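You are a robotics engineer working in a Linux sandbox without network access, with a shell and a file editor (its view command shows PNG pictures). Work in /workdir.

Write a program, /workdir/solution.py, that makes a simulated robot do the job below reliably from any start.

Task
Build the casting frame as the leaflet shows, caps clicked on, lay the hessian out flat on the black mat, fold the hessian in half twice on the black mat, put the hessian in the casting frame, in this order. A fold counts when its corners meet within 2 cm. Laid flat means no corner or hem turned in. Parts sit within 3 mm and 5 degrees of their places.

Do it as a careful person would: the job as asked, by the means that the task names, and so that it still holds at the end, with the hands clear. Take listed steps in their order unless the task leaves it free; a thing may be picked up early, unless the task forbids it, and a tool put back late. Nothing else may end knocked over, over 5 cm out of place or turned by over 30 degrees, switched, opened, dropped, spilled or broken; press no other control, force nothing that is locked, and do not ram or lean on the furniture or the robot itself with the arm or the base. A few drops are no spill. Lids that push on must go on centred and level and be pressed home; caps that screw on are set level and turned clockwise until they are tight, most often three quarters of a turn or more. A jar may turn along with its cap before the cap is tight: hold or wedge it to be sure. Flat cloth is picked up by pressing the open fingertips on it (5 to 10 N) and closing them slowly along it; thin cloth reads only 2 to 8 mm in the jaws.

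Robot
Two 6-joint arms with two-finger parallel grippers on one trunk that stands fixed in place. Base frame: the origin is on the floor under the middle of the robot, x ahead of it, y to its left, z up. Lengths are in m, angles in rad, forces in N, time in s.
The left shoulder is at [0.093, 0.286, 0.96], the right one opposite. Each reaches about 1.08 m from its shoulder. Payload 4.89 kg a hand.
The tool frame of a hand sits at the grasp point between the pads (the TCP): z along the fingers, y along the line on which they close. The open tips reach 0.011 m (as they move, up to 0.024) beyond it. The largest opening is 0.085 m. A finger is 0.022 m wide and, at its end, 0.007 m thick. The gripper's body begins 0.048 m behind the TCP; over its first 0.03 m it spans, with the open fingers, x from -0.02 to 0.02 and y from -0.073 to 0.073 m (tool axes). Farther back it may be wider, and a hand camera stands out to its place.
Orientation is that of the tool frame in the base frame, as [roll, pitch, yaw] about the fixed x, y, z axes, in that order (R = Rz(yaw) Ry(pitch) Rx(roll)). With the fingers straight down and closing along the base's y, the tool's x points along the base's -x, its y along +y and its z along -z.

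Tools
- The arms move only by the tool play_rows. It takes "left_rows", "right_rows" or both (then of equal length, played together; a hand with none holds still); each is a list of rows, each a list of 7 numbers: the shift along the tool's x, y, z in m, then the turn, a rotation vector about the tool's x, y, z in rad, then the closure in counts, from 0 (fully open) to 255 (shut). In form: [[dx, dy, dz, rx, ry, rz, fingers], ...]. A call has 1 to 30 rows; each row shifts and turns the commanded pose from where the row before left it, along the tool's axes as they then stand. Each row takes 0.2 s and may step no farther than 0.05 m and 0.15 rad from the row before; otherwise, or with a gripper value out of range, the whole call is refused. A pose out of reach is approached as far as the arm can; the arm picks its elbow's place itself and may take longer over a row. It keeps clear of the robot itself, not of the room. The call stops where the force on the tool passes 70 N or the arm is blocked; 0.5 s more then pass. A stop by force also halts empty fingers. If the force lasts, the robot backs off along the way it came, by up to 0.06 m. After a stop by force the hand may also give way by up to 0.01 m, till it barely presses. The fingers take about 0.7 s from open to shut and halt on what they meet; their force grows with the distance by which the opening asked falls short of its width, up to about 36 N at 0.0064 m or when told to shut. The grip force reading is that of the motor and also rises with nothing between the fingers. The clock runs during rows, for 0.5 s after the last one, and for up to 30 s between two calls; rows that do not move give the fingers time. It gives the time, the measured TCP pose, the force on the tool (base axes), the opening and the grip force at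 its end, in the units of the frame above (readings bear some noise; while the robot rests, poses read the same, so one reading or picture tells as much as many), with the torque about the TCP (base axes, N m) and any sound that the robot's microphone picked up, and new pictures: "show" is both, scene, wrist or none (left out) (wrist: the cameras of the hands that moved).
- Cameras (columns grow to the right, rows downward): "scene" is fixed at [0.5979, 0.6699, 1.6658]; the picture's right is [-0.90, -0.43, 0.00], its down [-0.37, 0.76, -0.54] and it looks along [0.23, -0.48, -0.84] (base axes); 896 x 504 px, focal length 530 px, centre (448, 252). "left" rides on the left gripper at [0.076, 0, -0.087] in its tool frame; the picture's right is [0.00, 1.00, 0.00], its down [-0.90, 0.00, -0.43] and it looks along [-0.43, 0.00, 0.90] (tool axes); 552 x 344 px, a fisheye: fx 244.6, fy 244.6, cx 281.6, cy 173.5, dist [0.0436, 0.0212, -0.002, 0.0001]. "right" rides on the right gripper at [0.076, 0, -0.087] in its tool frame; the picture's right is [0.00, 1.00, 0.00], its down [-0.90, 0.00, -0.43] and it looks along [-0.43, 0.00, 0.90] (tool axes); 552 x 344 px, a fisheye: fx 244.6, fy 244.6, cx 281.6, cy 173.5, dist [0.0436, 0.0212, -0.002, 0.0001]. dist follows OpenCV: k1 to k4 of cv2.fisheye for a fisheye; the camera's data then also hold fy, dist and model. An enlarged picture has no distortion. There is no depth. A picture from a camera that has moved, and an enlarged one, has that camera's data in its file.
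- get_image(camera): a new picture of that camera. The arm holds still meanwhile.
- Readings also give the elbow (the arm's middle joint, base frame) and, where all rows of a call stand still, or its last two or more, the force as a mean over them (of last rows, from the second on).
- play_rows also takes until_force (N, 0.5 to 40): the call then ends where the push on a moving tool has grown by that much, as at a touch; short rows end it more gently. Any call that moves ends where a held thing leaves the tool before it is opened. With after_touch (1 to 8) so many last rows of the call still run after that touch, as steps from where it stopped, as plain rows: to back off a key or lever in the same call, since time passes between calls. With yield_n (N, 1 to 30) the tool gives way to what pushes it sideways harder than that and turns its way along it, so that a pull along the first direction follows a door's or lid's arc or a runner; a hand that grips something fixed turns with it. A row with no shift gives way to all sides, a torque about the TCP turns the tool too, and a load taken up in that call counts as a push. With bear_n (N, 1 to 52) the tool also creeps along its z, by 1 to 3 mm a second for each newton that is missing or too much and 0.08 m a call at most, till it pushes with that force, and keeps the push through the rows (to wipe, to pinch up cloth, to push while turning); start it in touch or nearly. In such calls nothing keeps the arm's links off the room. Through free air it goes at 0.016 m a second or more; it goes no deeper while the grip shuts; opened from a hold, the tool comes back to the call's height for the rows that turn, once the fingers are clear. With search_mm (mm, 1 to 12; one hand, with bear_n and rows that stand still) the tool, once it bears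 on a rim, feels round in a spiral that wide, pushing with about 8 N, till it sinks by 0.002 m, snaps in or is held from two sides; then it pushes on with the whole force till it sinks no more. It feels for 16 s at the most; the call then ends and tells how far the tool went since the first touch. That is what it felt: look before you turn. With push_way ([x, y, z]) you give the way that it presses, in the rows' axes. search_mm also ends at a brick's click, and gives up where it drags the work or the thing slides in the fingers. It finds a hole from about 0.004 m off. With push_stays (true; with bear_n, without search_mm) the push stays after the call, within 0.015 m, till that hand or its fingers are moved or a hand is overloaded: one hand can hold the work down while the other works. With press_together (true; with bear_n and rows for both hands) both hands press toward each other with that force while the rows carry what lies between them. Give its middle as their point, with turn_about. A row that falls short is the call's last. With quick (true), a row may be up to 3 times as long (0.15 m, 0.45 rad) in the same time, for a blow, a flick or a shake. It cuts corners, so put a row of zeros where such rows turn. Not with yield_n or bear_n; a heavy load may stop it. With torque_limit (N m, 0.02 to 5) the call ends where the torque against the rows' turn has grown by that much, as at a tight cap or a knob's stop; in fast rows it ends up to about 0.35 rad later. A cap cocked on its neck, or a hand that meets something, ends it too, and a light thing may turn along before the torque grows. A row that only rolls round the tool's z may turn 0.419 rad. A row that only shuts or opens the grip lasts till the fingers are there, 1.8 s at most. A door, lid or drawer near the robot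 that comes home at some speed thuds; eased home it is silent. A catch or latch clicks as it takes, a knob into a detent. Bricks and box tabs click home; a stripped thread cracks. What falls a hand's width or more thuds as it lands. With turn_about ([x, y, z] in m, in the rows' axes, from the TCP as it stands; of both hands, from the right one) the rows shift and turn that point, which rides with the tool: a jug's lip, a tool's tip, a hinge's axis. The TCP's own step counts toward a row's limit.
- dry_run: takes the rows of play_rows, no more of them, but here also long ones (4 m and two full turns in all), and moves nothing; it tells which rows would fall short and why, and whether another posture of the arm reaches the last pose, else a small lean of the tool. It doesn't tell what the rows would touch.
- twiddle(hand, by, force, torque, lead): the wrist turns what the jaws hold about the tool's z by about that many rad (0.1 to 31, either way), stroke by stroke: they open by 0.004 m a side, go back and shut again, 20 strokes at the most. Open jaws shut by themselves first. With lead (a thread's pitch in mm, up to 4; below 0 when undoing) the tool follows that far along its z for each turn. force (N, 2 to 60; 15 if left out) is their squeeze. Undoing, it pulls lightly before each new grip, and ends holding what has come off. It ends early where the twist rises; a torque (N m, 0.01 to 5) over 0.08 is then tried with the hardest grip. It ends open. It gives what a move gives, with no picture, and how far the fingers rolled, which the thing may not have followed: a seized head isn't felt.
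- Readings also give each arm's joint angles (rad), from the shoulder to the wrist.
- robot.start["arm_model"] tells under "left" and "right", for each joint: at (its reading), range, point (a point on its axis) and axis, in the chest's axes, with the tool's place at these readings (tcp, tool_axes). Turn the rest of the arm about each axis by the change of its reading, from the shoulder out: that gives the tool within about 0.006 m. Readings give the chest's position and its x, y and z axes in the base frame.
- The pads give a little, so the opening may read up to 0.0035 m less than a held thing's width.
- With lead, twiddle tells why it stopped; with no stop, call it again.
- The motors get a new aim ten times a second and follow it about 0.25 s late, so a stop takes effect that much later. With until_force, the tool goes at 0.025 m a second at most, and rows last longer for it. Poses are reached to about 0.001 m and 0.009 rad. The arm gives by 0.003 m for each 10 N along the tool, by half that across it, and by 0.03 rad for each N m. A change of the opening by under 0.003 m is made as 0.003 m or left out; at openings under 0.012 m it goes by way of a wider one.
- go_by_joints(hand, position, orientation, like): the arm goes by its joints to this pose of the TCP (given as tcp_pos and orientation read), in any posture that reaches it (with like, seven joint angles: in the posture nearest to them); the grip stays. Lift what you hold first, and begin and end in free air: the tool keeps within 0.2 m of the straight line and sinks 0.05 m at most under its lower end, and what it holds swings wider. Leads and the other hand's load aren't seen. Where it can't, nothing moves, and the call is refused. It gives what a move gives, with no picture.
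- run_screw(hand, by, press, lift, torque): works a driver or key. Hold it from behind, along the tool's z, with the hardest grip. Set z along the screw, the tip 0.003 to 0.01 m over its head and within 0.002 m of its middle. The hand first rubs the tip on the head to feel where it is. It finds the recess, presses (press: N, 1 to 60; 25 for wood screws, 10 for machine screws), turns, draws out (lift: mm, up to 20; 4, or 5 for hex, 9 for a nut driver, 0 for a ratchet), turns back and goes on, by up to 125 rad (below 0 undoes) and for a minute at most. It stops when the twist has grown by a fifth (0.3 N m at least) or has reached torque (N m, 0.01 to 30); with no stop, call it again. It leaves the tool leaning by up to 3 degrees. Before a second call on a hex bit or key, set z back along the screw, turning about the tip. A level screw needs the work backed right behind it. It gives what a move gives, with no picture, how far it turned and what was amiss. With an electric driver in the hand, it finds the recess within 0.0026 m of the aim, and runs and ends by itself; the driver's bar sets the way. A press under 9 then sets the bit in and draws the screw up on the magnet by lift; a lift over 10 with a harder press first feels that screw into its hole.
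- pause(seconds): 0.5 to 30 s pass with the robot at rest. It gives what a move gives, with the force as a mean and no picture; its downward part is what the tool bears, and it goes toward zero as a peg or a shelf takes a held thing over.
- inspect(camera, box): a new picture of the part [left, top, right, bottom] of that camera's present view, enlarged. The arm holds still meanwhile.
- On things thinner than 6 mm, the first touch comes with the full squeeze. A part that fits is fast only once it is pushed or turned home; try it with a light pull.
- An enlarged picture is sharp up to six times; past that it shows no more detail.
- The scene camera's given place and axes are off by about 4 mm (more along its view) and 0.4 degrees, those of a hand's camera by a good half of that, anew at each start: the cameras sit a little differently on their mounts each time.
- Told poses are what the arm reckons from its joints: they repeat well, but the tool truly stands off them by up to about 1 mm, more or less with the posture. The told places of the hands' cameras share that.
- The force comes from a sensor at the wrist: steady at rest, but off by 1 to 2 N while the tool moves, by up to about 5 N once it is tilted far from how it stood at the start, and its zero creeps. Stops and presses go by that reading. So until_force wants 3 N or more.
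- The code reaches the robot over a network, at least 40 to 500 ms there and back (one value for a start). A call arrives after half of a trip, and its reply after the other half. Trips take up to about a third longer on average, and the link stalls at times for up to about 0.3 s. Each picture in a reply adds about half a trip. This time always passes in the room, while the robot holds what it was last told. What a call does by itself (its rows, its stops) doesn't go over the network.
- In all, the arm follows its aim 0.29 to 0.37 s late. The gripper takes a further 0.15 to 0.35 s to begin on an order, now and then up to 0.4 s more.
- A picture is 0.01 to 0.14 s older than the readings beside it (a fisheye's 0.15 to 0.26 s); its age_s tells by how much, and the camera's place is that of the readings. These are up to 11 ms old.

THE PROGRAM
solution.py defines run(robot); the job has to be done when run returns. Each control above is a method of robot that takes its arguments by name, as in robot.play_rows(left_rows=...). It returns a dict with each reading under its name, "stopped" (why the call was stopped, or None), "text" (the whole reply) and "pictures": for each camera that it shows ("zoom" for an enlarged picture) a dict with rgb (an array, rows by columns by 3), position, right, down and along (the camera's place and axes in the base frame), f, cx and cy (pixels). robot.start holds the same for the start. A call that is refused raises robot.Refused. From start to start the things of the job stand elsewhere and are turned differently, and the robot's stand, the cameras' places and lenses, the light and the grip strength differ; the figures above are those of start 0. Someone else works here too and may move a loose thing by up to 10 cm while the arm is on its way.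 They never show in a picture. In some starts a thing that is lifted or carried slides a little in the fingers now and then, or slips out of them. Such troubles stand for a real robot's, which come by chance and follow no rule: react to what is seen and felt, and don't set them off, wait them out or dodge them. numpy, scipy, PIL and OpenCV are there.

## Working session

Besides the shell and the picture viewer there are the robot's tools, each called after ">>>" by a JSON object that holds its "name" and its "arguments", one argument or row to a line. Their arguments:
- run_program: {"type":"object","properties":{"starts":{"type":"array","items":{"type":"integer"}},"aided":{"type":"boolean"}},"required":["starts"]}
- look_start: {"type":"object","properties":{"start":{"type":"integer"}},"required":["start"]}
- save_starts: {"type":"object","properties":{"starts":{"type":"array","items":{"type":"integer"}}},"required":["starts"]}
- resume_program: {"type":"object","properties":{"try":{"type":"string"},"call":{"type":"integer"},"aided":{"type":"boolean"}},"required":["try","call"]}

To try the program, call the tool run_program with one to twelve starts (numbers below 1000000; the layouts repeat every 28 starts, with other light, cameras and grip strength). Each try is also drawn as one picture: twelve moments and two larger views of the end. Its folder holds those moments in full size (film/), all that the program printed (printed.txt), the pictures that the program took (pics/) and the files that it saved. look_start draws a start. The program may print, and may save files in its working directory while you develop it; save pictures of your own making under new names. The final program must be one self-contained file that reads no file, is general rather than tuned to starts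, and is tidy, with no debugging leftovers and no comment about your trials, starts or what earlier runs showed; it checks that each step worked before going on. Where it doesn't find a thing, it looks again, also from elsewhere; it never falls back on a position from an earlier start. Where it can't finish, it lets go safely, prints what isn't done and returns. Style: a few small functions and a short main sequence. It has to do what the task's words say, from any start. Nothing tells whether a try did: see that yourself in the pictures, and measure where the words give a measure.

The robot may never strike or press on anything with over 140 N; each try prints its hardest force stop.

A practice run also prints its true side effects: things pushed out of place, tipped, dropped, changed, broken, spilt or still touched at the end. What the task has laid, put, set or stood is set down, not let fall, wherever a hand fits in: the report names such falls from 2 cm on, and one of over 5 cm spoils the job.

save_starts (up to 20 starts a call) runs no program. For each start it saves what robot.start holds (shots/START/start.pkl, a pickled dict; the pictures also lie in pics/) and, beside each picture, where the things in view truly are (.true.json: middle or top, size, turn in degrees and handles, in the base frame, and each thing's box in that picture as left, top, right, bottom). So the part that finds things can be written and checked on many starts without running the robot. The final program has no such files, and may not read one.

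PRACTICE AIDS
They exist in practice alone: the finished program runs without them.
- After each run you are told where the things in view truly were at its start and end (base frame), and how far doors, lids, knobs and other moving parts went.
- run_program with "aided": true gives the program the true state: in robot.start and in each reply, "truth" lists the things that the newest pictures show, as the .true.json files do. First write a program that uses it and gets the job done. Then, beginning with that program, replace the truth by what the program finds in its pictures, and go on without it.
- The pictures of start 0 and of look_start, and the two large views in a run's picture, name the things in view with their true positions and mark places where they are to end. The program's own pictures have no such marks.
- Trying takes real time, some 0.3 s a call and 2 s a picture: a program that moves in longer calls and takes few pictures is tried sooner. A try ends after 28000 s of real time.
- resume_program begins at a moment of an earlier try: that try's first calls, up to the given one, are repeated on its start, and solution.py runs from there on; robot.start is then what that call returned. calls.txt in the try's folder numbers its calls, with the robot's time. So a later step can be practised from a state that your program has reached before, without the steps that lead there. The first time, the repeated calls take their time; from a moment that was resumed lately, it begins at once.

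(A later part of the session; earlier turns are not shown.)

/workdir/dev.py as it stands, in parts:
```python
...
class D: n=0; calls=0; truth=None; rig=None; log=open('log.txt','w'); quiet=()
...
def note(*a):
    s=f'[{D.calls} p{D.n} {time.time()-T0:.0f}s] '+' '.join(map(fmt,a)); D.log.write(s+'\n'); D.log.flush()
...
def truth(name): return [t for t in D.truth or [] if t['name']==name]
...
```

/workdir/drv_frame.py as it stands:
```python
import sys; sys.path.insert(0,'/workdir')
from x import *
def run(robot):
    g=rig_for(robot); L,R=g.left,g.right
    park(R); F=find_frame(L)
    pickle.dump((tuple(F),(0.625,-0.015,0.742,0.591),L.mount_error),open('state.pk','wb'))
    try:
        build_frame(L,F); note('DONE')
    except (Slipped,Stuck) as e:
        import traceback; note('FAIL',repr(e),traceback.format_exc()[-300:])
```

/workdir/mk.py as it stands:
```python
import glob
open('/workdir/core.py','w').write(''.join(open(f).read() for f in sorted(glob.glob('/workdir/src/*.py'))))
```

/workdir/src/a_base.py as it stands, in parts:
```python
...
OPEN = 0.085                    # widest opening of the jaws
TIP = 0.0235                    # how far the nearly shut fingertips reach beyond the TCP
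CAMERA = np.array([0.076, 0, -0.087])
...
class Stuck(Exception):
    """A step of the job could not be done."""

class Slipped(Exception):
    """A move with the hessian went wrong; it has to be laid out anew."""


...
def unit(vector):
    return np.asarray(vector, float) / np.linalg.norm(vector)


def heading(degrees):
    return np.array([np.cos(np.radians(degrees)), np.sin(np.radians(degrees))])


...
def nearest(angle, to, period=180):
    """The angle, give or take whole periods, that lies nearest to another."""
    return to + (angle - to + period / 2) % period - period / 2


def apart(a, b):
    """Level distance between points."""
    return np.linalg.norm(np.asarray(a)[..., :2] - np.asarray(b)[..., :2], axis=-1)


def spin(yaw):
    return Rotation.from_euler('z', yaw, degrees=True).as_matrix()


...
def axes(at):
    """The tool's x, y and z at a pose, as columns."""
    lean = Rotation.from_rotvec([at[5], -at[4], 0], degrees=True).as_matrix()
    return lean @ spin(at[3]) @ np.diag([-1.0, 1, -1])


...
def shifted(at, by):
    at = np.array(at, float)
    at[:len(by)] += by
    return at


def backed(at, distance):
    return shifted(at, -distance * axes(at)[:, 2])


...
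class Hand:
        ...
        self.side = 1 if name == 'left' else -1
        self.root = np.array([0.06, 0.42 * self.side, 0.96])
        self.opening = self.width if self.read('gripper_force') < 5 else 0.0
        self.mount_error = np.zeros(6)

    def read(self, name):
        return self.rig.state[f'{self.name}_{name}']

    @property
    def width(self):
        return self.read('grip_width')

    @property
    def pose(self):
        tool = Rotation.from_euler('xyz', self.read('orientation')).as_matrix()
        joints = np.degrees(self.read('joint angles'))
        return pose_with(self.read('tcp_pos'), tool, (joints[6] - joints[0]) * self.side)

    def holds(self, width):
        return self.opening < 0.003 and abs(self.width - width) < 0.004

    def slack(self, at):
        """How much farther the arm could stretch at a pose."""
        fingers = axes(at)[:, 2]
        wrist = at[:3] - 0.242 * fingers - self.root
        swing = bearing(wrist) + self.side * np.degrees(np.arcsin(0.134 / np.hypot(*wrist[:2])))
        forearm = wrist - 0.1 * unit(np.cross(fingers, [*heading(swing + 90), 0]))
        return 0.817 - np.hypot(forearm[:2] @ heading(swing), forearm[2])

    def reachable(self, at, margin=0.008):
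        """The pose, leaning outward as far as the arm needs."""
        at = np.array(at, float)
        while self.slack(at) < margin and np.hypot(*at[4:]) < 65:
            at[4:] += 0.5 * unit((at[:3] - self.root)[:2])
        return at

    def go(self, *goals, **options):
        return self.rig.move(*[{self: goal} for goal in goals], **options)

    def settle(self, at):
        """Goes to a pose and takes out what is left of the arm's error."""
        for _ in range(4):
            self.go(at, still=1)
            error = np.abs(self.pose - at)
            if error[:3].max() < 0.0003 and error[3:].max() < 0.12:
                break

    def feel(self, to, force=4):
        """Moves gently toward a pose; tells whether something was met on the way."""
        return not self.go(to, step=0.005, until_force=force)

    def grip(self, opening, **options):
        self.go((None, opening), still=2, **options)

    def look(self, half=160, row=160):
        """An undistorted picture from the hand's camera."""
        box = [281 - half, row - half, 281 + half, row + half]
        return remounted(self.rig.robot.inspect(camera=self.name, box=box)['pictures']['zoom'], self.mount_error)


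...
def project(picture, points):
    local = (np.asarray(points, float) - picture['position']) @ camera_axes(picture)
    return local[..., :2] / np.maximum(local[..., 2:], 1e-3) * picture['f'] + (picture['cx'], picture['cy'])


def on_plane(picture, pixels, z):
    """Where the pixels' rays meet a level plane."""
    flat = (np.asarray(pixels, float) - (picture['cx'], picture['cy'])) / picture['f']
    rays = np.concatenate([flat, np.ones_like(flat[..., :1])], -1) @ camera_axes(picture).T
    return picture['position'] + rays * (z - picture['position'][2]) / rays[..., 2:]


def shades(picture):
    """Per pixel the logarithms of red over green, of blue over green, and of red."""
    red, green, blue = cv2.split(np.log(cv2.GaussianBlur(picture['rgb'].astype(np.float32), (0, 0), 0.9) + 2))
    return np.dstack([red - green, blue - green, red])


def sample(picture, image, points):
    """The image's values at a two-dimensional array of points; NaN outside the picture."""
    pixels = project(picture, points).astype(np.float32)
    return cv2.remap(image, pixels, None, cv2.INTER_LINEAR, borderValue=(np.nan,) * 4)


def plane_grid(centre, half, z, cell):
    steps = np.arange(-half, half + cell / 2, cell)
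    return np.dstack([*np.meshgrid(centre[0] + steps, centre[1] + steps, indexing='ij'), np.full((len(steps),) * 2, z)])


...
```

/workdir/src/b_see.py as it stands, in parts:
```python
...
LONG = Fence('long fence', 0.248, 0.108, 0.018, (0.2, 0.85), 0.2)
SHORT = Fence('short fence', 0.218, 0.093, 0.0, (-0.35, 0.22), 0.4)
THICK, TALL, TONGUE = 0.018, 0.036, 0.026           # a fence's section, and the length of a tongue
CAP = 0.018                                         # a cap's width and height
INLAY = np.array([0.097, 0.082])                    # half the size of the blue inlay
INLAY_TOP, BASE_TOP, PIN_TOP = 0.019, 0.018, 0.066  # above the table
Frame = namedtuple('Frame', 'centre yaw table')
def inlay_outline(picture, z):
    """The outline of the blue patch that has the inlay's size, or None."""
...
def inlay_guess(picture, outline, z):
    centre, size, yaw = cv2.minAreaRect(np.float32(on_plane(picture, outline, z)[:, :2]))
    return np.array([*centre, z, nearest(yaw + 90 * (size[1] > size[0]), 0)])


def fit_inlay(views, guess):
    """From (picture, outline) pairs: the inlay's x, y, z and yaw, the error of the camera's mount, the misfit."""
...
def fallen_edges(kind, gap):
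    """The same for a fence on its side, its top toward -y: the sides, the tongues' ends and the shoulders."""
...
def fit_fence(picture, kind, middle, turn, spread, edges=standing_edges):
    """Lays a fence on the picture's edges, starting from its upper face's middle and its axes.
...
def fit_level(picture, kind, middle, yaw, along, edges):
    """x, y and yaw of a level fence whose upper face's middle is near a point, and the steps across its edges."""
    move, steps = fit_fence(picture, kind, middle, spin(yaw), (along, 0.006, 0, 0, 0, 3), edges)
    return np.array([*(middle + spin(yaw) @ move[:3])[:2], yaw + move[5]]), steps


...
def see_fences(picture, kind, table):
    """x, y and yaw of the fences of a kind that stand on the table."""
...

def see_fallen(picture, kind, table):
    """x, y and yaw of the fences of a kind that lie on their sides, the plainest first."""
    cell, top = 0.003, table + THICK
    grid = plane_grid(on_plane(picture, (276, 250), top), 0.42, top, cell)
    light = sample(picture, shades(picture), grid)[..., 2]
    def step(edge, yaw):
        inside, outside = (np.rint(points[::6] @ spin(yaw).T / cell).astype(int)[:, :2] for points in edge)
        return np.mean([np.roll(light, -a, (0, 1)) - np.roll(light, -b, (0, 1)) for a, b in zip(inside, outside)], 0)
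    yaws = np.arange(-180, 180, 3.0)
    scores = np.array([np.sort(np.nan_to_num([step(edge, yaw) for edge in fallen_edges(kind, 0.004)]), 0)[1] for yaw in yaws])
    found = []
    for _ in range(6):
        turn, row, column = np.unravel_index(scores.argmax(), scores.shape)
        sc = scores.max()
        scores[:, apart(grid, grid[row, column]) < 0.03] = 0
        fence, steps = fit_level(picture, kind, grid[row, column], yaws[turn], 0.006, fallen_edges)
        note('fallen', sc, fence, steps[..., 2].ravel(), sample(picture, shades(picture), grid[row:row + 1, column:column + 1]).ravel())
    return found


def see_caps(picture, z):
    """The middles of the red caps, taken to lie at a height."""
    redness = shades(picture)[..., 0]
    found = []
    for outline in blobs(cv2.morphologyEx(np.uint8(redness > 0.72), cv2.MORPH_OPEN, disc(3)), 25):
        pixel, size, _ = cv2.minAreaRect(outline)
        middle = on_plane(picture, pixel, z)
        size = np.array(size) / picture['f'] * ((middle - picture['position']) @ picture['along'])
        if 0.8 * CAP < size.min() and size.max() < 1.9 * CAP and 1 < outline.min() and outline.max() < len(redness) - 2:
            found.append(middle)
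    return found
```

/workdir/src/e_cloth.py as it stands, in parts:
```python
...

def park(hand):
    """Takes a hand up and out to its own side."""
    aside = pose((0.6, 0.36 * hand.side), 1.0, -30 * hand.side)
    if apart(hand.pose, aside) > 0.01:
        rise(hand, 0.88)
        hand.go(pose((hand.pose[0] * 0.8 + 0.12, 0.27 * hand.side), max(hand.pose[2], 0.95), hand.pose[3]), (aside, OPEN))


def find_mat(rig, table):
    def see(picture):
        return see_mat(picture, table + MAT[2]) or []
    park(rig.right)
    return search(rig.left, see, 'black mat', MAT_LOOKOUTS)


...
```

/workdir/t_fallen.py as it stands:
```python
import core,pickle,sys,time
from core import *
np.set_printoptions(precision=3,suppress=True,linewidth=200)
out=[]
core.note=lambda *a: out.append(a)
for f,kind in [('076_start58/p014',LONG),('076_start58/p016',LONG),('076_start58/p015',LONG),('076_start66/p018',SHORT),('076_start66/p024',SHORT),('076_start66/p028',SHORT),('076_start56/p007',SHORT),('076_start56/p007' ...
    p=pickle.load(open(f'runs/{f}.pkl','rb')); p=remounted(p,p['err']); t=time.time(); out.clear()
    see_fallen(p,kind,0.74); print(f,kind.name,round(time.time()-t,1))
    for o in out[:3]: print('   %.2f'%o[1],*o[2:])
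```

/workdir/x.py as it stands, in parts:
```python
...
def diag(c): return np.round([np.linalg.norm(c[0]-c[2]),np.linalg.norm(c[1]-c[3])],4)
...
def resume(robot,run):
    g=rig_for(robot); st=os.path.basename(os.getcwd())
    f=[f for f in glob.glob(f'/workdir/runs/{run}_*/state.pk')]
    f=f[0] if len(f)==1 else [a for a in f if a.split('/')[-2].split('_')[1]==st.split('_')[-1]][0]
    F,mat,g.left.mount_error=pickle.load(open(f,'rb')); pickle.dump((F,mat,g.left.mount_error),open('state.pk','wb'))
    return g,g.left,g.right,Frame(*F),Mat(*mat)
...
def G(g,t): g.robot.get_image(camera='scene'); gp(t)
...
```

View /workdir/start0/pics/000_scene.png

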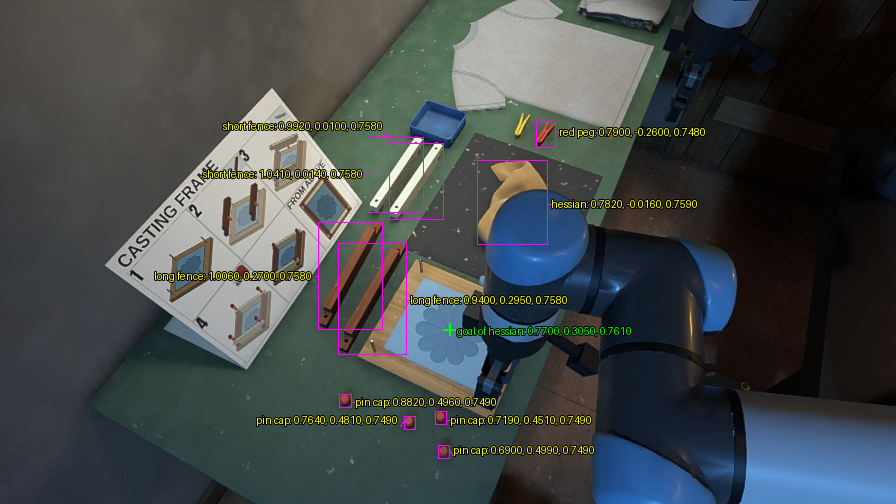

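```bash
cd /workdir && cp -r src src_076 && python3 - <<'E'
import re
a=open('src/a_base.py').read()
a=a.replace('''class Slipped(Exception):''','''class Unseen(Stuck):
    """A thing was not found from any side."""


class Slipped(Exception):''')
a=a.replace('''    @property
    def pose(self):''','''    @property
    def load(self):
        return np.r_[self.read('force'), self.read('ft_torque')]

    @property
    def pose(self):''')
a=a.replace('''    def settle(self, at):''','''    def shift(self, *by, **options):
        return self.go(shifted(self.pose, by), **options)

    def settle(self, at):''')
open('src/a_base.py','w').write(a)

b=open('src/b_see.py').read()
i=b.index('def see_fallen'); j=b.index('def see_caps')
b=b[:i]+'''def see_fallen(picture, kind, table):
    """x, y and yaw of the fences of a kind that lie on their sides."""
    def step(edge, yaw):
        inside, outside = (np.rint(points[::6] @ spin(yaw).T / cell).astype(int)[:, :2] for points in edge)
        return np.mean([np.roll(light, -a, (0, 1)) - np.roll(light, -b, (0, 1)) for a, b in zip(inside, outside)], 0)
    cell, top = 0.003, table + THICK
    grid = plane_grid(on_plane(picture, (276, 250), top), 0.42, top, cell)
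    redness, _, light = cv2.split(sample(picture, shades(picture), grid))
    yaws = np.arange(-180, 180, 3.0)
    scores = np.array([np.sort(np.nan_to_num([step(edge, yaw) for edge in fallen_edges(kind, 0.004)]), 0)[1] for yaw in yaws])
    scores *= (redness > kind.redness[0]) & (redness < kind.redness[1])
    found = []
    for _ in range(4):
        turn, row, column = np.unravel_index(scores.argmax(), scores.shape)
        scores[:, apart(grid, grid[row, column]) < 0.03] = 0
        fence, steps = fit_level(picture, kind, grid[row, column], yaws[turn], 0.006, fallen_edges)
        sides, ends, shoulders = steps[..., 2]
        if min(sides.max(), *ends, *shoulders) > 0.2:
            found.append(fence)
            note('fallen', fence, steps[..., 2].ravel())
    return found


'''+b[j:]
open('src/b_see.py','w').write(b)
E
cat > src/c_frame.py <<'E'


# ---------------------------------------------------------------- building the frame

LOOKOUTS = [pose((0.84, 0.22), 1.12, 0, (8, 0)), pose((0.70, 0.38), 1.10), pose((0.74, 0.0), 1.10),
            pose((0.78, 0.50), 1.08, -90), pose((0.80, 0.15), 1.05, -130)]
TRAVEL = 0.13           # height of the TCP over the table on the way
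REACH = 1.12            # from an arm's root to the farthest thing that it takes
TRIES = 5
GIVE = np.array([0.00012, 0.00012, 0, 0, 0, 1.2])       # how far a hand yields for each N and N m


def rise(hand, z):
    if hand.pose[2] < z:
        hand.shift(0, 0, z - hand.pose[2])


def park(hand):
    """Takes a hand up and out to its own side."""
    aside = pose((0.6, 0.36 * hand.side), 1.0, -30 * hand.side)
    if apart(hand.pose, aside) > 0.01:
        rise(hand, 0.88)
        hand.go(pose((hand.pose[0] * 0.8 + 0.12, 0.27 * hand.side), max(hand.pose[2], 0.95), hand.pose[3]), (aside, OPEN))


def search(hand, see, what, lookouts=LOOKOUTS):
    """Looks from one place after another till see(picture) gives something."""
    for lookout in lookouts:
        hand.go((lookout, OPEN), still=1)
        found = see(hand.look(172, 172))
        if len(found):
            return found
    raise Unseen(f'no {what} is to be seen')


def camera_over(point, z, yaw, tilt=0):
    """The pose from which the upper middle of the hand's picture falls on a point."""
    at = pose(point, z, yaw, -tilt * heading(yaw))
    camera, gaze = at[:3] + axes(at) @ CAMERA, axes(at) @ (-0.26, 0, 0.97)
    return shifted(at, (point[:3] - camera - gaze * (point[2] - camera[2]) / gaze[2])[:2])


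def find_frame(hand, z=0.76):
    """Measures the base from several sides; the same pictures tell how the camera sits on the hand."""
    def see(picture):
        outline = inlay_outline(picture, z)
        return [] if outline is None else inlay_guess(picture, outline, z)
    for _ in range(TRIES):
        guess, views = search(hand, see, 'base', LOOKOUTS[1:]), []
        for yaw, height, tilt in ((60, 0.19, 12), (0, 0.17, 0), (-40, 0.24, -10), (-90, 0.19, 8), (-150, 0.17, 0)):
            hand.go(camera_over(guess, z + height, yaw, tilt), still=2)
            picture = hand.look(130, 130)
            views += [(picture, outline) for outline in [inlay_outline(picture, z)] if outline is not None]
        if len(views) >= 4:
            inlay, error, misfit = fit_inlay(views, guess)
            note('frame', inlay, error * 1000, misfit)
            if misfit < 0.0012:
                hand.mount_error += error
                return Frame(inlay[:2], inlay[3], inlay[2] - INLAY_TOP)
    raise Stuck('the base could not be measured')


def on_frame(frame, x, y, height):
    return np.r_[frame.centre, frame.table] + spin(frame.yaw) @ (x, y, height)


def loose(things, hand, frame):
    """Those of the things that are off the base and within the hand's reach, the nearest first."""
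    def off_base(point):
        return np.any(np.abs((point[:2] - frame.centre) @ spin(frame.yaw)[:2, :2]) > INLAY + 0.03)
    return sorted((thing for thing in things if off_base(thing) and apart(thing, hand.root) < REACH), key=lambda thing: thing[0])


def close_in(hand, see, thing, lookout):
    """Looks at a thing from nearby till it is seen where it was expected; gives it, or None."""
    for _ in range(TRIES):
        hand.go(*lookout(thing), still=2)
        seen = see(hand.look())
        if not seen:
            return None
        before, thing = thing, min(seen, key=lambda other: apart(other, thing))
        note('closer', thing)
        if apart(thing, before) < 0.008:
            return thing
    return None


def grasp(hand, at, opening, width):
    """Goes along the fingers to a pose and shuts them on a part; tells whether it is in the jaws."""
    hand.go((backed(at, 0.06), opening))
    hand.settle(backed(at, 0.032))
    if not hand.feel(at, 6):
        hand.grip(0, jaw=0.004)
        note('gripped', hand)
        if hand.holds(width):
            return True
        hand.grip(opening, jaw=0.004)
    hand.go(backed(at, 0.075))
    return False


def set_down(hand, at, table):
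    """Stands the held part on the table and lets go."""
    rise(hand, table + TRAVEL)
    hand.go(shifted(at, (0, 0, hand.pose[2] - at[2])), shifted(at, (0, 0, 0.03)), step=0.03)
    hand.feel(shifted(at, (0, 0, -0.015)), 10)
    note('set down', hand)
    hand.grip(hand.width + 0.02, jaw=0.004)
    rise(hand, table + TRAVEL)


def staging(frame):
    """A place beyond the base at which an upright hand reaches a fence."""
    return on_frame(frame, 0.172, 0, 0)[:2]


def drag_nearer(hand, fence, frame):
    """Presses the open fingertips on a fallen fence and draws it to where an upright hand reaches it."""
    def pressing(middle, yaw):
        at = hand.reachable(pose(middle + 0.012 * unit(middle - hand.root[:2]), frame.table + THICK + 0.02, yaw), 0.01)
        return backed(pose(middle, frame.table + THICK, yaw, at[4:]), 0.016)
    start = pressing(fence[:2], nearest(fence[2] - 90, 0))
    hand.go((shifted(start, (0, 0, 0.1)), 0.07), shifted(start, (0, 0, 0.02)), still=1)
    hand.feel(shifted(start, (0, 0, -0.015)), 4)
    note('pressing', hand)
    goal = pressing(staging(frame), frame.yaw)
    hand.go(shifted(goal, (0, 0, hand.pose[2] - start[2])), step=0.006, turn=2, bear_n=5, still=1)
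    note('dragged', hand)
    rise(hand, frame.table + TRAVEL)


def hand_over(rig, frame):
    """Passes a fence that the left hand holds on its side to the right hand, which stands it beside the base."""
    left, right = rig.left, rig.right
    spot = on_frame(frame, -0.01, -0.168, TALL)
    middle = spot + (0, 0, 0.075)
    giving = backed(pose(middle[:2] + (0.04, 0), middle[2], 0, (0, -45)), 0.014)
    taking = backed(pose(middle[:2] - (0.03, 0), middle[2], 0, (0, 45)), 0.018)
    rise(left, frame.table + TRAVEL)
    left.go(shifted(giving, (0, 0, 0.03)), giving, step=0.03, still=1)
    right.go((backed(taking, 0.2), 0.05))
    taken = left.holds(TALL) and grasp(right, taking, 0.05, THICK)
    G(rig, 'handover'); note('handover', left, right)
    if taken:
        left.grip(0.06, jaw=0.006)
        left.go(backed(giving, 0.08), shifted(backed(giving, 0.08), (0, 0.12, 0.06)))
        if right.holds(THICK):
            set_down(right, pose(spot[:2] - (0.03, 0), spot[2], 0), frame.table)
    park(right)
    if left.holds(TALL):
        set_down(left, pose(spot[:2] + (0.04, 0), frame.table + TIP, 0), frame.table)


def stand_up(rig, kind, frame):
    """Works toward standing up a fence that has fallen on its side."""
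    def see(picture):
        return loose(see_fallen(picture, kind, frame.table), hand, frame)
    def over(fence):
        return [camera_over(np.r_[fence[:2], frame.table], frame.table + 0.17, nearest(fence[2], -10))]
    hand = rig.left
    fence = close_in(hand, see, search(hand, see, kind.name)[0], over)
    if fence is None:
        return
    at = pose(fence[:2] + 0.04 * heading(fence[2]), frame.table + TIP, nearest(fence[2], 0, 360))
    if hand.slack(at) < 0.008 or abs(at[3]) > 135:
        return drag_nearer(hand, fence, frame)
    hand.go(shifted(at, (0, 0, 0.12)))
    if grasp(hand, at, TALL + 0.014, TALL):
        hand_over(rig, frame)


def fence_grip(hand, fence, kind, table):
    """How far from its middle a fence is taken, and the pose and opening, tipped over it as far as the reach needs."""
    for offset, most in ((kind.hole - CAMERA[0], 30), (0.06, 60)):
        top = fence[:2] - offset * heading(fence[2])
        outward = heading(fence[2] + 90) * np.sign(heading(fence[2] + 90) @ (top - hand.root[:2]))
        for tilt in range(most):
            cos, sin = heading(tilt)
            depth = 0.022 * cos ** 2
            excess = (depth + THICK / 2 * sin) * sin / cos
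            at = pose(top, table + TALL, fence[2], tilt * outward)
            at = backed(shifted(at, -excess / 2 * np.r_[cos * outward, sin]), TIP - depth)
            if hand.slack(at) > 0.009:
                return offset, at, THICK * cos + excess + 0.008
    raise Stuck(f'a {kind.name} is out of reach')


def take_fence(hand, kind, frame):
    """Takes the nearest standing fence of a kind; gives how far from its middle, or None if that failed."""
    def see(picture):
        return loose(see_fences(picture, kind, frame.table), hand, frame)
    def over(fence):
        hover = backed(fence_grip(hand, fence, kind, frame.table)[1], 0.075)
        return shifted(hover, (0, 0, max(0, frame.table + TRAVEL - hover[2]))), hover
    fence = close_in(hand, see, search(hand, see, kind.name)[0], over)
    if fence is None:
        return None
    offset, at, opening = fence_grip(hand, fence, kind, frame.table)
    return offset if grasp(hand, at, opening, THICK) else None


def fence_in_hand(hand, kind, offset):
    """How far the held fence's middle lies from the TCP along the fence; None if it is not seen there."""
    at, turn = hand.pose, axes(hand.pose) @ np.diag([-1.0, 1, -1])
    move, steps = fit_fence(hand.look(100, 100), kind, at[:3] + turn @ (offset, 0, -0.003), turn, (0.02, 0.0015, 0.01, 0, 0, 0))
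    _, ends, holes = np.linalg.norm(steps, axis=-1)
    note('in hand', move[:3] * 1000, np.linalg.norm(steps, axis=-1).ravel(), hand.width, [(t['centre'], t['tilt']) for t in truth(kind.name)])
    return offset + move[0] if hand.holds(THICK) and ends.max() > 0.45 and holes.max() > 0.2 else None


def jiggle(hand, radius, **options):
    """Spirals out round the hand's place and comes back."""
    at = hand.pose
    hand.go(*[shifted(at, min(1, angle / 450) * radius * heading(angle)) for angle in range(90, 811, 45)], at, still=2, **options)


def thread(hand, floor):
    """Lowers the held fence over its pins step by step, yielding sideways and jiggling it where an end catches."""
    hand.go(None, still=3)
    free, catches = hand.load, 0
    for _ in range(90):
        load = hand.load - free
        note('thread', hand)
        if hand.pose[2] < floor or not hand.holds(THICK) or catches > 5:
            break
        give = (load * GIVE)[[0, 1, 2, 5]]
        if np.hypot(*load[:2]) > 3 or abs(load[5]) > 0.2:
            hand.shift(*give, still=2)
        elif load[2] > 2.5 or abs(load[3:5] @ heading(hand.pose[3] + 90)) > 0.16:
            jiggle(hand, 0.0018 + 0.0004 * catches)
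            catches += 1
            note('caught')
        else:
            hand.shift(0, 0, -0.0018, still=2)
            catches = 0


def lower_on_pin(hand, home, force):
    """Presses down toward a pose, jiggling where that is not reached; tells whether it was."""
    for radius in (0.002, 0.002, 0.003, 0.004, None):
        hand.feel(shifted(home, (0, 0, -0.012)), force)
        note('down', hand, home[:4])
        if hand.pose[2] < home[2] + 0.003:
            return True
        if radius:
            jiggle(hand, radius, bear_n=6)
            note('jiggled', hand)
    return False


def press_home(hand, kind, place, yaw):
    """Presses both ends of a fence down with the shut fingertips; tells whether they lie at their height."""
    heights = []
    for end in (1, -1):
        at = pose(place[:2] + end * (kind.hole - 0.03) * heading(yaw), place[2] + TIP, yaw)
        hand.go((shifted(at, (0, 0, 0.035)), 0), shifted(at, (0, 0, 0.02)))
        lower_on_pin(hand, at, 15)
        heights.append(hand.pose[2] - at[2])
        rise(hand, at[2] + 0.035)
    note('pressed home', np.array(heights) * 1000, [(t['centre'], t['tilt']) for t in truth(kind.name)])
    return np.abs(heights).max() < 0.004


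def seat_fence(hand, kind, offset, place, yaw, frame):
    """Lowers the held fence onto its two pins, its top's middle to a place; tells whether it is on them."""
    hand.go(pose(place[:2] - offset * heading(yaw), frame.table + TRAVEL, yaw), still=2, step=0.03)
    offset = fence_in_hand(hand, kind, offset)
    if offset is None:
        return False
    home = pose(place[:2] - offset * heading(yaw), place[2] + 0.002, yaw)
    entry = home[2] + PIN_TOP - BASE_TOP - TALL / 2 + kind.tongue
    hand.settle(shifted(home, (0, 0, entry + 0.008 - home[2])))
    thread(hand, home[2] + 0.005)
    if hand.pose[2] > entry - 0.006 or not hand.holds(THICK):
        return False
    hand.feel(shifted(hand.pose, (0, 0, -0.012)), 6)
    note('home', hand, home[:4])
    hand.grip(0.032, jaw=0.005)
    rise(hand, place[2] + 0.07)
    if not any(press_home(hand, kind, place, yaw) for _ in range(3)):
        raise Stuck(f'a {kind.name} is jammed on its pins')
    rise(hand, frame.table + TRAVEL)
    return True


def fit_a_fence(rig, kind, place, yaw, frame):
    """Brings a fence onto its pins; one that can only be taken with a leaning hand is first stood nearer."""
    hand = rig.left
    for _ in range(3 * TRIES):
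        try:
            offset = take_fence(hand, kind, frame)
        except Unseen:
            stand_up(rig, kind, frame)
            continue
        if offset is None:
            continue
        spot, lean = hand.pose, np.hypot(*hand.pose[4:])
        rise(hand, frame.table + TRAVEL)
        if lean < 28 and hand.holds(THICK) and seat_fence(hand, kind, offset, place, yaw, frame):
            return
        if lean >= 28:
            across = nearest(frame.yaw + 90, -60)
            spot = pose(staging(frame) - offset * heading(across), frame.table + TALL, across)
        if hand.holds(THICK):
            set_down(hand, spot, frame.table)
        else:
            note('LOST', truth(kind.name))
    raise Stuck(f'a {kind.name} would not go on its pins')


def pins(frame):
    """Where the middles of the four caps belong."""
    return [on_frame(frame, x * LONG.hole, y * SHORT.hole, BASE_TOP + TALL + CAP / 2) for x in (1, -1) for y in (-1, 1)]


def cap_yaw(cap, caps, frame):
    """The yaw at which the fingers, coming down beside a cap, stay clearest of the other caps and the base."""
    def room(yaw):
        fingers = [cap[:2] + side * out * heading(yaw + 90) + along * heading(yaw)
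                   for side in (-1, 1) for out in (0.016, 0.028) for along in (-0.011, 0, 0.011)]
        to_base = (np.abs((fingers - frame.centre) @ spin(frame.yaw)[:2, :2]) - INLAY - 0.033).max(1).min()
        return min([0.012, to_base] + [apart(fingers, other).min() - CAP / 2 for other in caps if apart(other, cap) > 0.012])
    return max(range(-135, 45, 15), key=lambda yaw: room(yaw) - 1e-5 * abs(yaw + 90))


def take_cap(hand, frame):
    """Takes a loose cap; tells whether it is in the jaws."""
    def see(picture):
        fitted = on_plane(picture, project(picture, pins(frame)), frame.table + CAP / 2)
        caps[:] = [cap for cap in loose(see_caps(picture, frame.table + CAP / 2), hand, frame)
                   if apart(cap, fitted).min() > 0.012 and cap[0] > frame.edge]
        return caps
    def over(cap):
        yaw = cap_yaw(cap, caps, frame)
        return [pose(cap[:2] + 0.05 * heading(yaw), frame.table + 0.11, yaw)]
    caps = []
    cap = close_in(hand, see, search(hand, see, 'loose cap', LOOKOUTS[1:] + LOOKOUTS[:1])[0], over)
    return cap is not None and grasp(hand, pose(cap, frame.table + 0.004 + TIP, hand.pose[3]), CAP + 0.012, CAP)


def fit_a_cap(hand, pin, frame):
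    for _ in range(2 * TRIES):
        if not take_cap(hand, frame):
            continue
        spot = hand.pose
        rise(hand, frame.table + 0.11)
        home = pose(pin, pin[2] - CAP / 2 + 0.004 + TIP, spot[3])
        hand.go(shifted(home, (0, 0, 0.03)), step=0.03)
        hand.settle(shifted(home, (0, 0, 0.018)))
        hand.look(70, 190)
        note('cap above', hand, [(t['centre'], t['tilt']) for t in truth('pin cap')])
        hand.rig.sounds.clear()
        if hand.holds(CAP) and lower_on_pin(hand, home, 18) and 'snap' in hand.rig.sounds:
            hand.grip(0.03, jaw=0.005)
            rise(hand, frame.table + 0.11)
            return
        note('CAP FAILED', hand, hand.rig.sounds)
        if hand.holds(CAP):
            set_down(hand, spot, frame.table)
    raise Stuck('a cap would not click on')


def build_frame(rig, frame):
    hand = rig.left
    for side in (-1, 1):
        fit_a_fence(rig, LONG, on_frame(frame, 0, side * SHORT.hole, BASE_TOP + TALL), frame.yaw, frame)
    for side in (-1, 1):
        fit_a_fence(rig, SHORT, on_frame(frame, side * LONG.hole, 0, BASE_TOP + TALL), nearest(frame.yaw + 90, -60), frame)
    for pin in pins(frame):
        fit_a_cap(hand, pin, frame)
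    hand.go((camera_over(on_frame(frame, 0, 0, TALL), frame.table + 0.24, 0), OPEN), still=2)
    caps = see_caps(hand.look(140, 140), pin[2])
    note('caps', [min(apart(cap, pin) for cap in caps) for pin in pins(frame)], [(t['centre'], t['tilt']) for t in truth('pin cap')])
E
python3 - <<'E'
e=open('/workdir/src/e_cloth.py').read()
i=e.index('def park(hand)'); j=e.index('def find_mat')
e=e[:i]+e[j:]
open('/workdir/src/e_cloth.py','w').write(e)
E
grep -n "Frame" src/*.py x.py
```

```text
src/b_see.py:12:Frame = namedtuple('Frame', 'centre yaw table')
src/c_frame.py:59:                return Frame(inlay[:2], inlay[3], inlay[2] - INLAY_TOP)
x.py:116:    return g,g.left,g.right,Frame(*F),Mat(*mat)
```

```bash
cd /workdir && python3 - <<'E'
c=open('src/c_frame.py').read()
c=c.replace("def take_cap(hand, frame):","def take_cap(hand, frame, edge):").replace("cap[0] > frame.edge","cap[0] > edge")
c=c.replace("def fit_a_cap(hand, pin, frame):","def fit_a_cap(hand, pin, frame, edge):").replace("if not take_cap(hand, frame):","if not take_cap(hand, frame, edge):")
c=c.replace("def build_frame(rig, frame):","def build_frame(rig, frame, edge):").replace("fit_a_cap(hand, pin, frame)\n","fit_a_cap(hand, pin, frame, edge)\n")
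open('src/c_frame.py','w').write(c)
E
sed -i 's/build_frame(L,F)/build_frame(g,F,0.591)/' drv_frame.py
python3 mk.py && python3 t_fallen.py | head -30
cat > solution.py <<'E'
import sys; sys.path.insert(0,'/workdir')
from x import *
def run(robot):
    g,L,R,F,mat=resume(robot,'076')
    L.opening=0.0
    s=L.pose; note('start',L)
    L.settle(pose(s[:2],0.8333,s[3]))
    thread(L,0.8003); 
    L.feel(shifted(L.pose, (0, 0, -0.012)), 6)
    g.robot.get_image(camera='scene')
    note('z',L,[(t['centre'],t['tilt']) for t in truth('short fence')][:1])
    L.grip(0.032, jaw=0.005); rise(L,0.865)
    press_home(L,SHORT,on_frame(F,-LONG.hole,0,BASE_TOP+TALL),nearest(F.yaw+90,-60))
E
```

```text
076_start58/p014 long fence 1.4Traceback (most recent call last):
  File "/workdir/t_fallen.py", line 9, in <module>
    for o in out[:3]: print('   %.2f'%o[1],*o[2:])
                            ~~~~~~~~~^~~~~
TypeError: only length-1 arrays can be converted to Python scalars
```

>>> {"name": "resume_program", "arguments": {
  "try": "076_start64",
  "call": 65,
  "aided": true
}}

```text
start 64: the program ran to its end; ended at 188 s after 42 calls; force stops 0; side effects: none; picture: runs/078_start64/film.png
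truly, at the start (base frame, m): long fence middle [0.953, 0.33, 0.758], turned -88.0 degrees; short fence middle [0.985, 0.023, 0.758], turned -88.0 degrees; long fence middle [1.026, 0.291, 0.758], turned -91.0 degrees; short fence middle [1.03, 0.02, 0.758], turned -90.0 degrees; pin cap middle [0.656, 0.474, 0.749], turned -30.0 degrees; pin cap middle [0.733, 0.471, 0.749], turned -27.0 degrees; pin cap middle [0.806, 0.451, 0.749], turned 3.0 degrees; pin cap middle [0.921, 0.483, 0.749], turned -10.0 degrees; hessian middle [0.782, -0.016, 0.759], its own corners [[0.764, 0.093, 0.743], [0.796, -0.004, 0.743], [0.867, -0.114, 0.743], [0.679, -0.031, 0.743]], 35% lying open; black mat top [0.785, -0.015, 0.742], turned -90.0 degrees; casting frame top [0.77, 0.305, 0.761], turned -90.0 degrees; red peg middle [0.79, -0.26, 0.748], turned -95.0 degrees
truly, at the end (base frame, m): long fence middle [0.771, 0.212, 0.776], turned 0.0 degrees; short fence middle [0.661, 0.305, 0.776], turned -90.0 degrees; long fence middle [0.77, 0.399, 0.776], turned 0.0 degrees; short fence middle [1.03, 0.02, 0.758], turned -90.0 degrees; pin cap middle [0.656, 0.474, 0.749], turned -30.0 degrees; pin cap middle [0.733, 0.471, 0.749], turned -27.0 degrees; pin cap middle [0.806, 0.451, 0.749], turned 3.0 degrees; pin cap middle [0.921, 0.483, 0.749], turned -10.0 degrees; hessian middle [0.782, -0.016, 0.759], its own corners [[0.764, 0.093, 0.743], [0.796, -0.004, 0.743], [0.867, -0.114, 0.743], [0.679, -0.031, 0.743]], 35% lying open; casting frame top [0.77, 0.305, 0.761], turned -90.0 degrees; red peg middle [0.79, -0.26, 0.748], turned -95.0 degrees; yellow peg middle [0.85, -0.26, 0.748], turned -86.0 degrees; grey t-shirt middle [0.894, -0.53, 0.742], its own corners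 (two of the hem, then the upper outer ends) [[0.634, -0.712, 0.742], [0.634, -0.348, 0.743], [1.021, -0.255, 0.743], [1.021, -0.805, 0.743]], the middle of its top edge [1.118, -0.53, 0.742], 100% lying open
```

```bash
cd /workdir && cut -c1-200 runs/078_start64/log.txt; sed -i "s/for o in out\[:3\]: print('   %.2f'%o\[1\],\*o\[2:\])/for o in out[:3]: print('   ',*o[1:])/" t_fallen.py; python3 t_fallen.py
```

```text
[0 p0 1s] start L[0.6587 0.3242 0.8392][-89.9   0.2   0.1] F[0.0, -0.2, -0.4] T[0.05, 0.0, 0.01] w=0.018
[5 p0 6s] thread L[0.6589 0.3242 0.8333][-90.2   0.   -0.1] F[0.3, -0.1, -1.0] T[0.02, 0.07, -0.01] w=0.018
[6 p0 7s] thread L[0.6585 0.3242 0.8311][-90.2   0.   -0.1] F[-0.1, 0.0, -0.4] T[0.01, 0.0, 0.0] w=0.018
[7 p0 8s] thread L[0.6587 0.3242 0.83  ][-90.2   0.   -0.1] F[0.1, 0.5, -0.1] T[-0.06, 0.02, 0.02] w=0.018
[8 p0 9s] thread L[0.6588 0.3243 0.8275][-90.2   0.   -0.1] F[-0.7, 0.2, 0.0] T[-0.01, -0.1, 0.01] w=0.018
[9 p0 10s] thread L[0.6587 0.3243 0.8264][-90.2   0.   -0.1] F[-0.6, 0.1, -0.2] T[0.0, -0.08, 0.02] w=0.018
[10 p0 11s] thread L[0.6588 0.3243 0.8242][-90.2   0.   -0.1] F[0.0, 0.3, 0.1] T[-0.02, 0.01, 0.01] w=0.018
[11 p0 12s] thread L[0.6587 0.3244 0.8227][-90.2   0.   -0.1] F[-0.7, 0.2, -0.2] T[-0.03, -0.07, 0.01] w=0.018
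[12 p0 13s] thread L[0.6592 0.3242 0.8224][-90.4   0.1  -0.4] F[0.4, -0.3, 3.4] T[-0.13, -0.03, -0.1] w=0.018
[13 p0 17s] caught
[13 p0 17s] thread L[0.6593 0.3244 0.8222][-90.3   0.2  -0.4] F[1.6, 1.5, 2.7] T[-0.16, -0.14, -0.1] w=0.018
[14 p0 21s] caught
[14 p0 21s] thread L[0.6596 0.3244 0.8214][-90.4   0.3  -0.6] F[4.3, 1.8, 1.6] T[-0.28, -0.16, -0.16] w=0.018
[15 p0 22s] thread L[0.6597 0.3242 0.8215][-90.4   0.2  -0.6] F[2.0, 2.2, 2.1] T[-0.31, -0.13, -0.18] w=0.018
[16 p0 25s] caught
[16 p0 25s] thread L[0.6601 0.3247 0.821 ][-90.1   0.2  -0.1] F[5.6, 1.9, 0.0] T[-0.14, -0.1, 0.09] w=0.018
[17 p0 26s] thread L[0.6601 0.324  0.8212][-90.1   0.1  -0.1] F[3.0, 1.5, 0.9] T[-0.14, -0.08, 0.06] w=0.018
[18 p0 27s] thread L[0.6601 0.3239 0.8212][-90.2   0.1  -0.1] F[3.2, 1.2, 1.0] T[-0.12, -0.04, 0.04] w=0.018
[19 p0 28s] thread L[0.6601 0.3241 0.8212][-90.2  -0.1  -0.1] F[0.5, 0.4, 0.5] T[-0.11, -0.04, 0.06] w=0.018
[20 p0 29s] thread L[0.6605 0.3243 0.8199][-89.9   0.1  -0.3] F[3.3, -1.4, 0.8] T[-0.29, -0.04, 0.08] w=0.018
[21 p0 30s] thread L[0.6606 0.3244 0.819 ][-89.9  -0.    0.1] F[0.2, -0.1, -1.0] T[-0.01, -0.02, 0.03] w=0.018
[22 p0 31s] thread L[0.6607 0.3243 0.8175][-89.9  -0.    0.1] F[0.0, -0.2, -0.7] T[0.02, 0.0, 0.01] w=0.018
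[23 p0 33s] thread L[0.6608 0.3245 0.8152][-89.9  -0.    0.1] F[0.0, 0.3, -0.5] T[-0.03, 0.0, 0.01] w=0.018
[24 p0 34s] thread L[0.6606 0.3244 0.8139][-89.9  -0.    0.1] F[0.0, 0.0, 0.0] T[0.02, 0.01, 0.0] w=0.018
[25 p0 35s] thread L[0.6607 0.3243 0.8116][-89.9  -0.    0.1] F[-0.1, 0.0, 0.0] T[0.01, -0.01, 0.0] w=0.018
[26 p0 36s] thread L[0.6608 0.3244 0.8103][-89.9  -0.    0.1] F[0.1, 0.3, -0.3] T[-0.03, 0.02, 0.0] w=0.018
[27 p0 37s] thread L[0.6608 0.3246 0.808 ][-89.9  -0.    0.1] F[-0.1, 0.6, 0.3] T[-0.07, -0.01, 0.0] w=0.018
[28 p0 38s] thread L[0.6608 0.3244 0.8066][-89.9  -0.    0.1] F[-1.0, 0.0, 0.9] T[0.01, -0.12, 0.02] w=0.018
[29 p0 39s] thread L[0.6608 0.3246 0.8045][-89.9  -0.    0.1] F[-0.6, -0.4, 0.5] T[0.07, -0.07, -0.01] w=0.018
[30 p0 40s] thread L[0.6606 0.3243 0.8023][-89.9  -0.    0.1] F[-0.3, 0.0, -0.2] T[0.02, -0.04, 0.0] w=0.018
[31 p0 41s] thread L[0.6607 0.3245 0.8011][-89.9  -0.    0.1] F[0.2, -0.1, -0.2] T[0.03, 0.04, 0.01] w=0.018
[32 p0 42s] thread L[0.6607 0.3246 0.7989][-89.9  -0.    0.1] F[0.0, -0.1, -0.1] T[0.01, 0.01, 0.02] w=0.018
[34 p1 44s] z L[0.6609 0.3246 0.795 ][-89.9   0.    0.3] F[-0.2, -0.5, 1.2] T[0.17, -0.05, 0.01] w=0.018 [([0.661, 0.305, 0.776], 0)]
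[38 p1 49s] down L[0.6605 0.243  0.8169][-89.9  -0.1  -0. ] F[0.1, 0.3, 0.2] T[-0.05, 0.0, 0.01] w=0.0 [  0.6602   0.2431   0.8168 -89.8658]
[41 p1 53s] down L[0.6606 0.3692 0.8168][-89.9  -0.   -0. ] F[-0.8, -0.7, 2.3] T[0.08, -0.02, -0.01] w=0.0 [  0.6599   0.3691   0.8168 -89.8658]
[42 p1 54s] pressed home [0.1454 0.0454] [([0.661, 0.305, 0.776], 0), ([1.03, 0.02, 0.758], 0)]
076_start58/p014 long fence 1.6
    [ 1.048  0.328 89.364] [0.539 0.073 0.329 0.4   0.293 0.353]
076_start58/p016 long fence 1.4
076_start58/p015 long fence 1.6
076_start66/p018 short fence 1.5
    [ 0.963  0.066 92.569] [0.532 0.75  0.851 0.663 0.779 0.476]
076_start66/p024 short fence 1.6
    [ 0.963  0.066 92.61 ] [0.529 0.703 0.844 0.621 0.805 0.455]
076_start66/p028 short fence 1.5
    [ 0.963  0.067 92.709] [0.699 1.026 1.259 0.737 1.164 0.549]
076_start56/p007 short fence 1.5
076_start56/p007 long fence 1.5
```

```bash
cd /workdir && cat > solution.py <<'E'
import sys; sys.path.insert(0,'/workdir')
from x import *
def run(robot):
    g,L,R,F,mat=resume(robot,'076')
    def T(tag):
        g.robot.get_image(camera='scene'); note(tag,[(t['name'][0],t['centre'],t['yaw'],t['tilt']) for t in D.truth if 'fence' in t['name']])
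    core.G=lambda r,t:T(t)
    kind=LONG if '58' in os.getcwd()[-3:] else SHORT
    for k in range(2):
        stand_up(g,kind,F); T('after')
E
```

```text
(no output)
```

>>> {"name": "resume_program", "arguments": {
  "try": "076_start58",
  "call": 42,
  "aided": true
}}

```text
start 58: the program ran to its end; ended at 210 s after 42 calls; force stops 0; side effects: none; picture: runs/079_start58/film.png
truly, at the start (base frame, m): long fence middle [0.936, 0.335, 0.758], turned -96.0 degrees; short fence middle [0.979, 0.015, 0.758], turned -86.0 degrees; long fence middle [1.018, 0.332, 0.758], turned -93.0 degrees; short fence middle [1.033, 0.025, 0.758], turned -94.0 degrees; pin cap middle [0.642, 0.46, 0.749], turned -31.0 degrees; pin cap middle [0.733, 0.477, 0.749], turned 5.0 degrees; pin cap middle [0.804, 0.496, 0.749], turned 8.0 degrees; pin cap middle [0.852, 0.492, 0.749], turned -10.0 degrees; hessian middle [0.782, -0.016, 0.759], its own corners [[0.764, 0.093, 0.743], [0.796, -0.004, 0.743], [0.867, -0.114, 0.743], [0.679, -0.031, 0.743]], 35% lying open; black mat top [0.785, -0.015, 0.742], turned -90.0 degrees; casting frame top [0.77, 0.305, 0.761], turned -90.0 degrees
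truly, at the end (base frame, m): long fence middle [0.771, 0.211, 0.776], turned 0.0 degrees; short fence middle [0.979, 0.015, 0.758], turned -86.0 degrees; long fence middle [0.761, 0.136, 0.76], turned -180.0 degrees; short fence middle [1.033, 0.025, 0.758], turned -94.0 degrees; pin cap middle [0.642, 0.46, 0.749], turned -31.0 degrees; pin cap middle [0.733, 0.477, 0.749], turned 5.0 degrees; pin cap middle [0.804, 0.496, 0.749], turned 8.0 degrees; pin cap middle [0.852, 0.492, 0.749], turned -10.0 degrees; hessian middle [0.782, -0.016, 0.759], its own corners [[0.764, 0.093, 0.743], [0.796, -0.004, 0.743], [0.867, -0.114, 0.743], [0.679, -0.031, 0.743]], 35% lying open; black mat top [0.785, -0.015, 0.742], turned -90.0 degrees; casting frame top [0.77, 0.305, 0.761], turned -90.0 degrees; red peg middle [0.79, -0.26, 0.748], turned -95.0 degrees; yellow peg middle [0.85, -0.26, 0.748], turned -86.0 degrees; grey t-shirt middle [0.894, -0.53, 0.742], its own corners (two of the hem, then the upper outer ends) [[0.634, -0.712, 0.742], [0.634, -0.348, 0.743], [1.021, -0.255, 0.743], [1.021, -0.805, 0.743]], the middle of its top edge [1.118, -0.53, 0.742], 100% lying open; casting frame leaflet middle [1.17, 0.149, 0.873], turned -90.0 degrees
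```

```bash
cd /workdir && cut -c1-240 runs/079_start58/log.txt
```

```text
[2 p1 67s] fallen [ 1.0476  0.3277 89.4365] [0.5107 0.0427 0.3173 0.3823 0.2976 0.3604]
[4 p2 72s] fallen [ 1.0505  0.3284 89.8095] [0.7506 0.4579 0.653  0.3588 0.8627 0.5256]
[4 p2 73s] closer [ 1.0505  0.3284 89.8095]
[6 p2 77s] pressing L[1.0443 0.3293 0.7776][-0.2 23.8 -2. ] F[0.1, -1.5, 1.3] T[0.22, 0.03, 0.07] w=0.0705
[7 p2 80s] dragged L[0.9455 0.3041 0.7733][-0.3  0.4 -0.3] F[2.7, 0.6, 4.8] T[0.01, 0.04, -0.04] w=0.0713
[9 p3 82s] after [('l', [0.771, 0.211, 0.776], 0.0, 0), ('s', [0.979, 0.015, 0.758], -86.0, 0), ('l', [0.952, 0.304, 0.749], -86.0, 90), ('s', [1.033, 0.025, 0.758], -94.0, 0)]
[11 p4 86s] fallen [ 0.9502  0.3031 93.8702] [0.8715 0.3181 0.3808 0.3481 0.3608 0.382 ]
[13 p5 90s] fallen [ 0.9524  0.3035 93.9059] [0.7189 1.1548 0.6123 0.3354 1.0755 0.5177]
[13 p5 91s] closer [ 0.9524  0.3035 93.9059]
[21 p5 102s] gripped L[0.9499 0.3433 0.7638][94.1  0.2  0.5] F[0.1, 0.0, 0.6] T[-0.03, 0.01, -0.01] w=0.036
[31 p5 122s] gripped R[0.7291 0.1236 0.8643][ 0.4 -0.  45. ] F[0.9, -0.4, 1.2] T[0.02, 0.09, 0.23] w=0.018
[32 p6 123s] handover [('l', [0.771, 0.211, 0.776], 0.0, 0), ('s', [0.979, 0.015, 0.758], -86.0, 0), ('l', [0.76, 0.137, 0.851], 180.0, 45), ('s', [1.033, 0.025, 0.758], -94.0, 0)]
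[32 p6 123s] handover L[0.7989 0.1475 0.862 ][ -0.3   0.3 -45.3] F[0.7, -3.1, -3.3] T[0.3, -0.18, 0.0] w=0.036 R[0.7291 0.1236 0.8643][ 0.4 -0.  45. ] F[0.9, -0.4, 1.2] T[0.02, 0.09, 0.23] w=0.018
[37 p6 135s] set down R[0.7297 0.1368 0.7786][ 0.  -0.   0.1] F[-0.5, -0.4, 0.2] T[0.05, -0.11, -0.02] w=0.018
[42 p7 144s] after [('l', [0.771, 0.211, 0.776], 0.0, 0), ('s', [0.979, 0.015, 0.758], -86.0, 0), ('l', [0.761, 0.136, 0.76], -180.0, 0), ('s', [1.033, 0.025, 0.758], -94.0, 0)]
```

View /workdir/runs/079_start58/film.png

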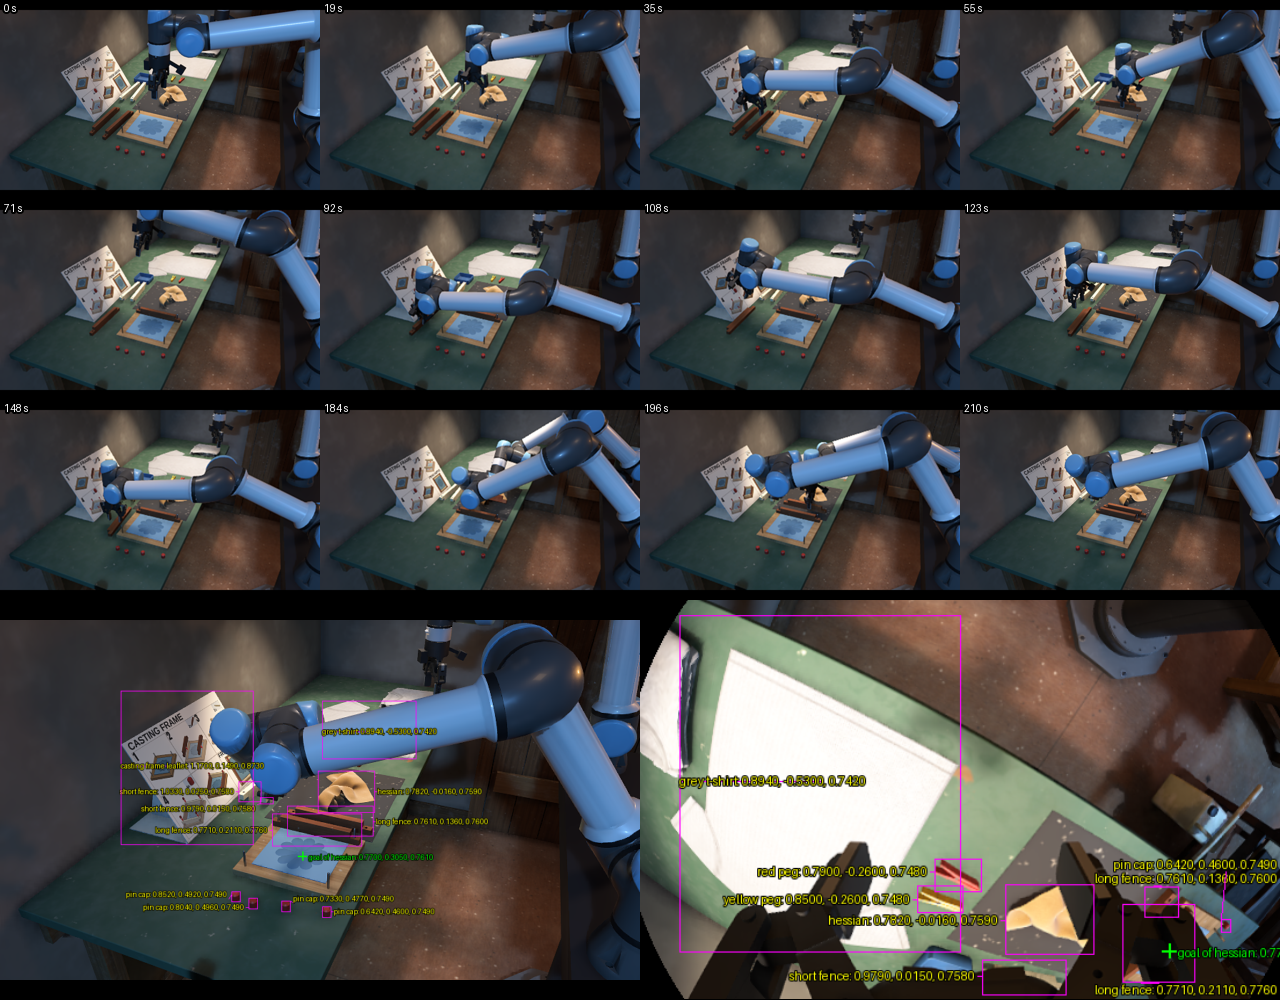

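```bash
cd /workdir && cp drv_frame.py solution.py
```

```text
(no output)
```

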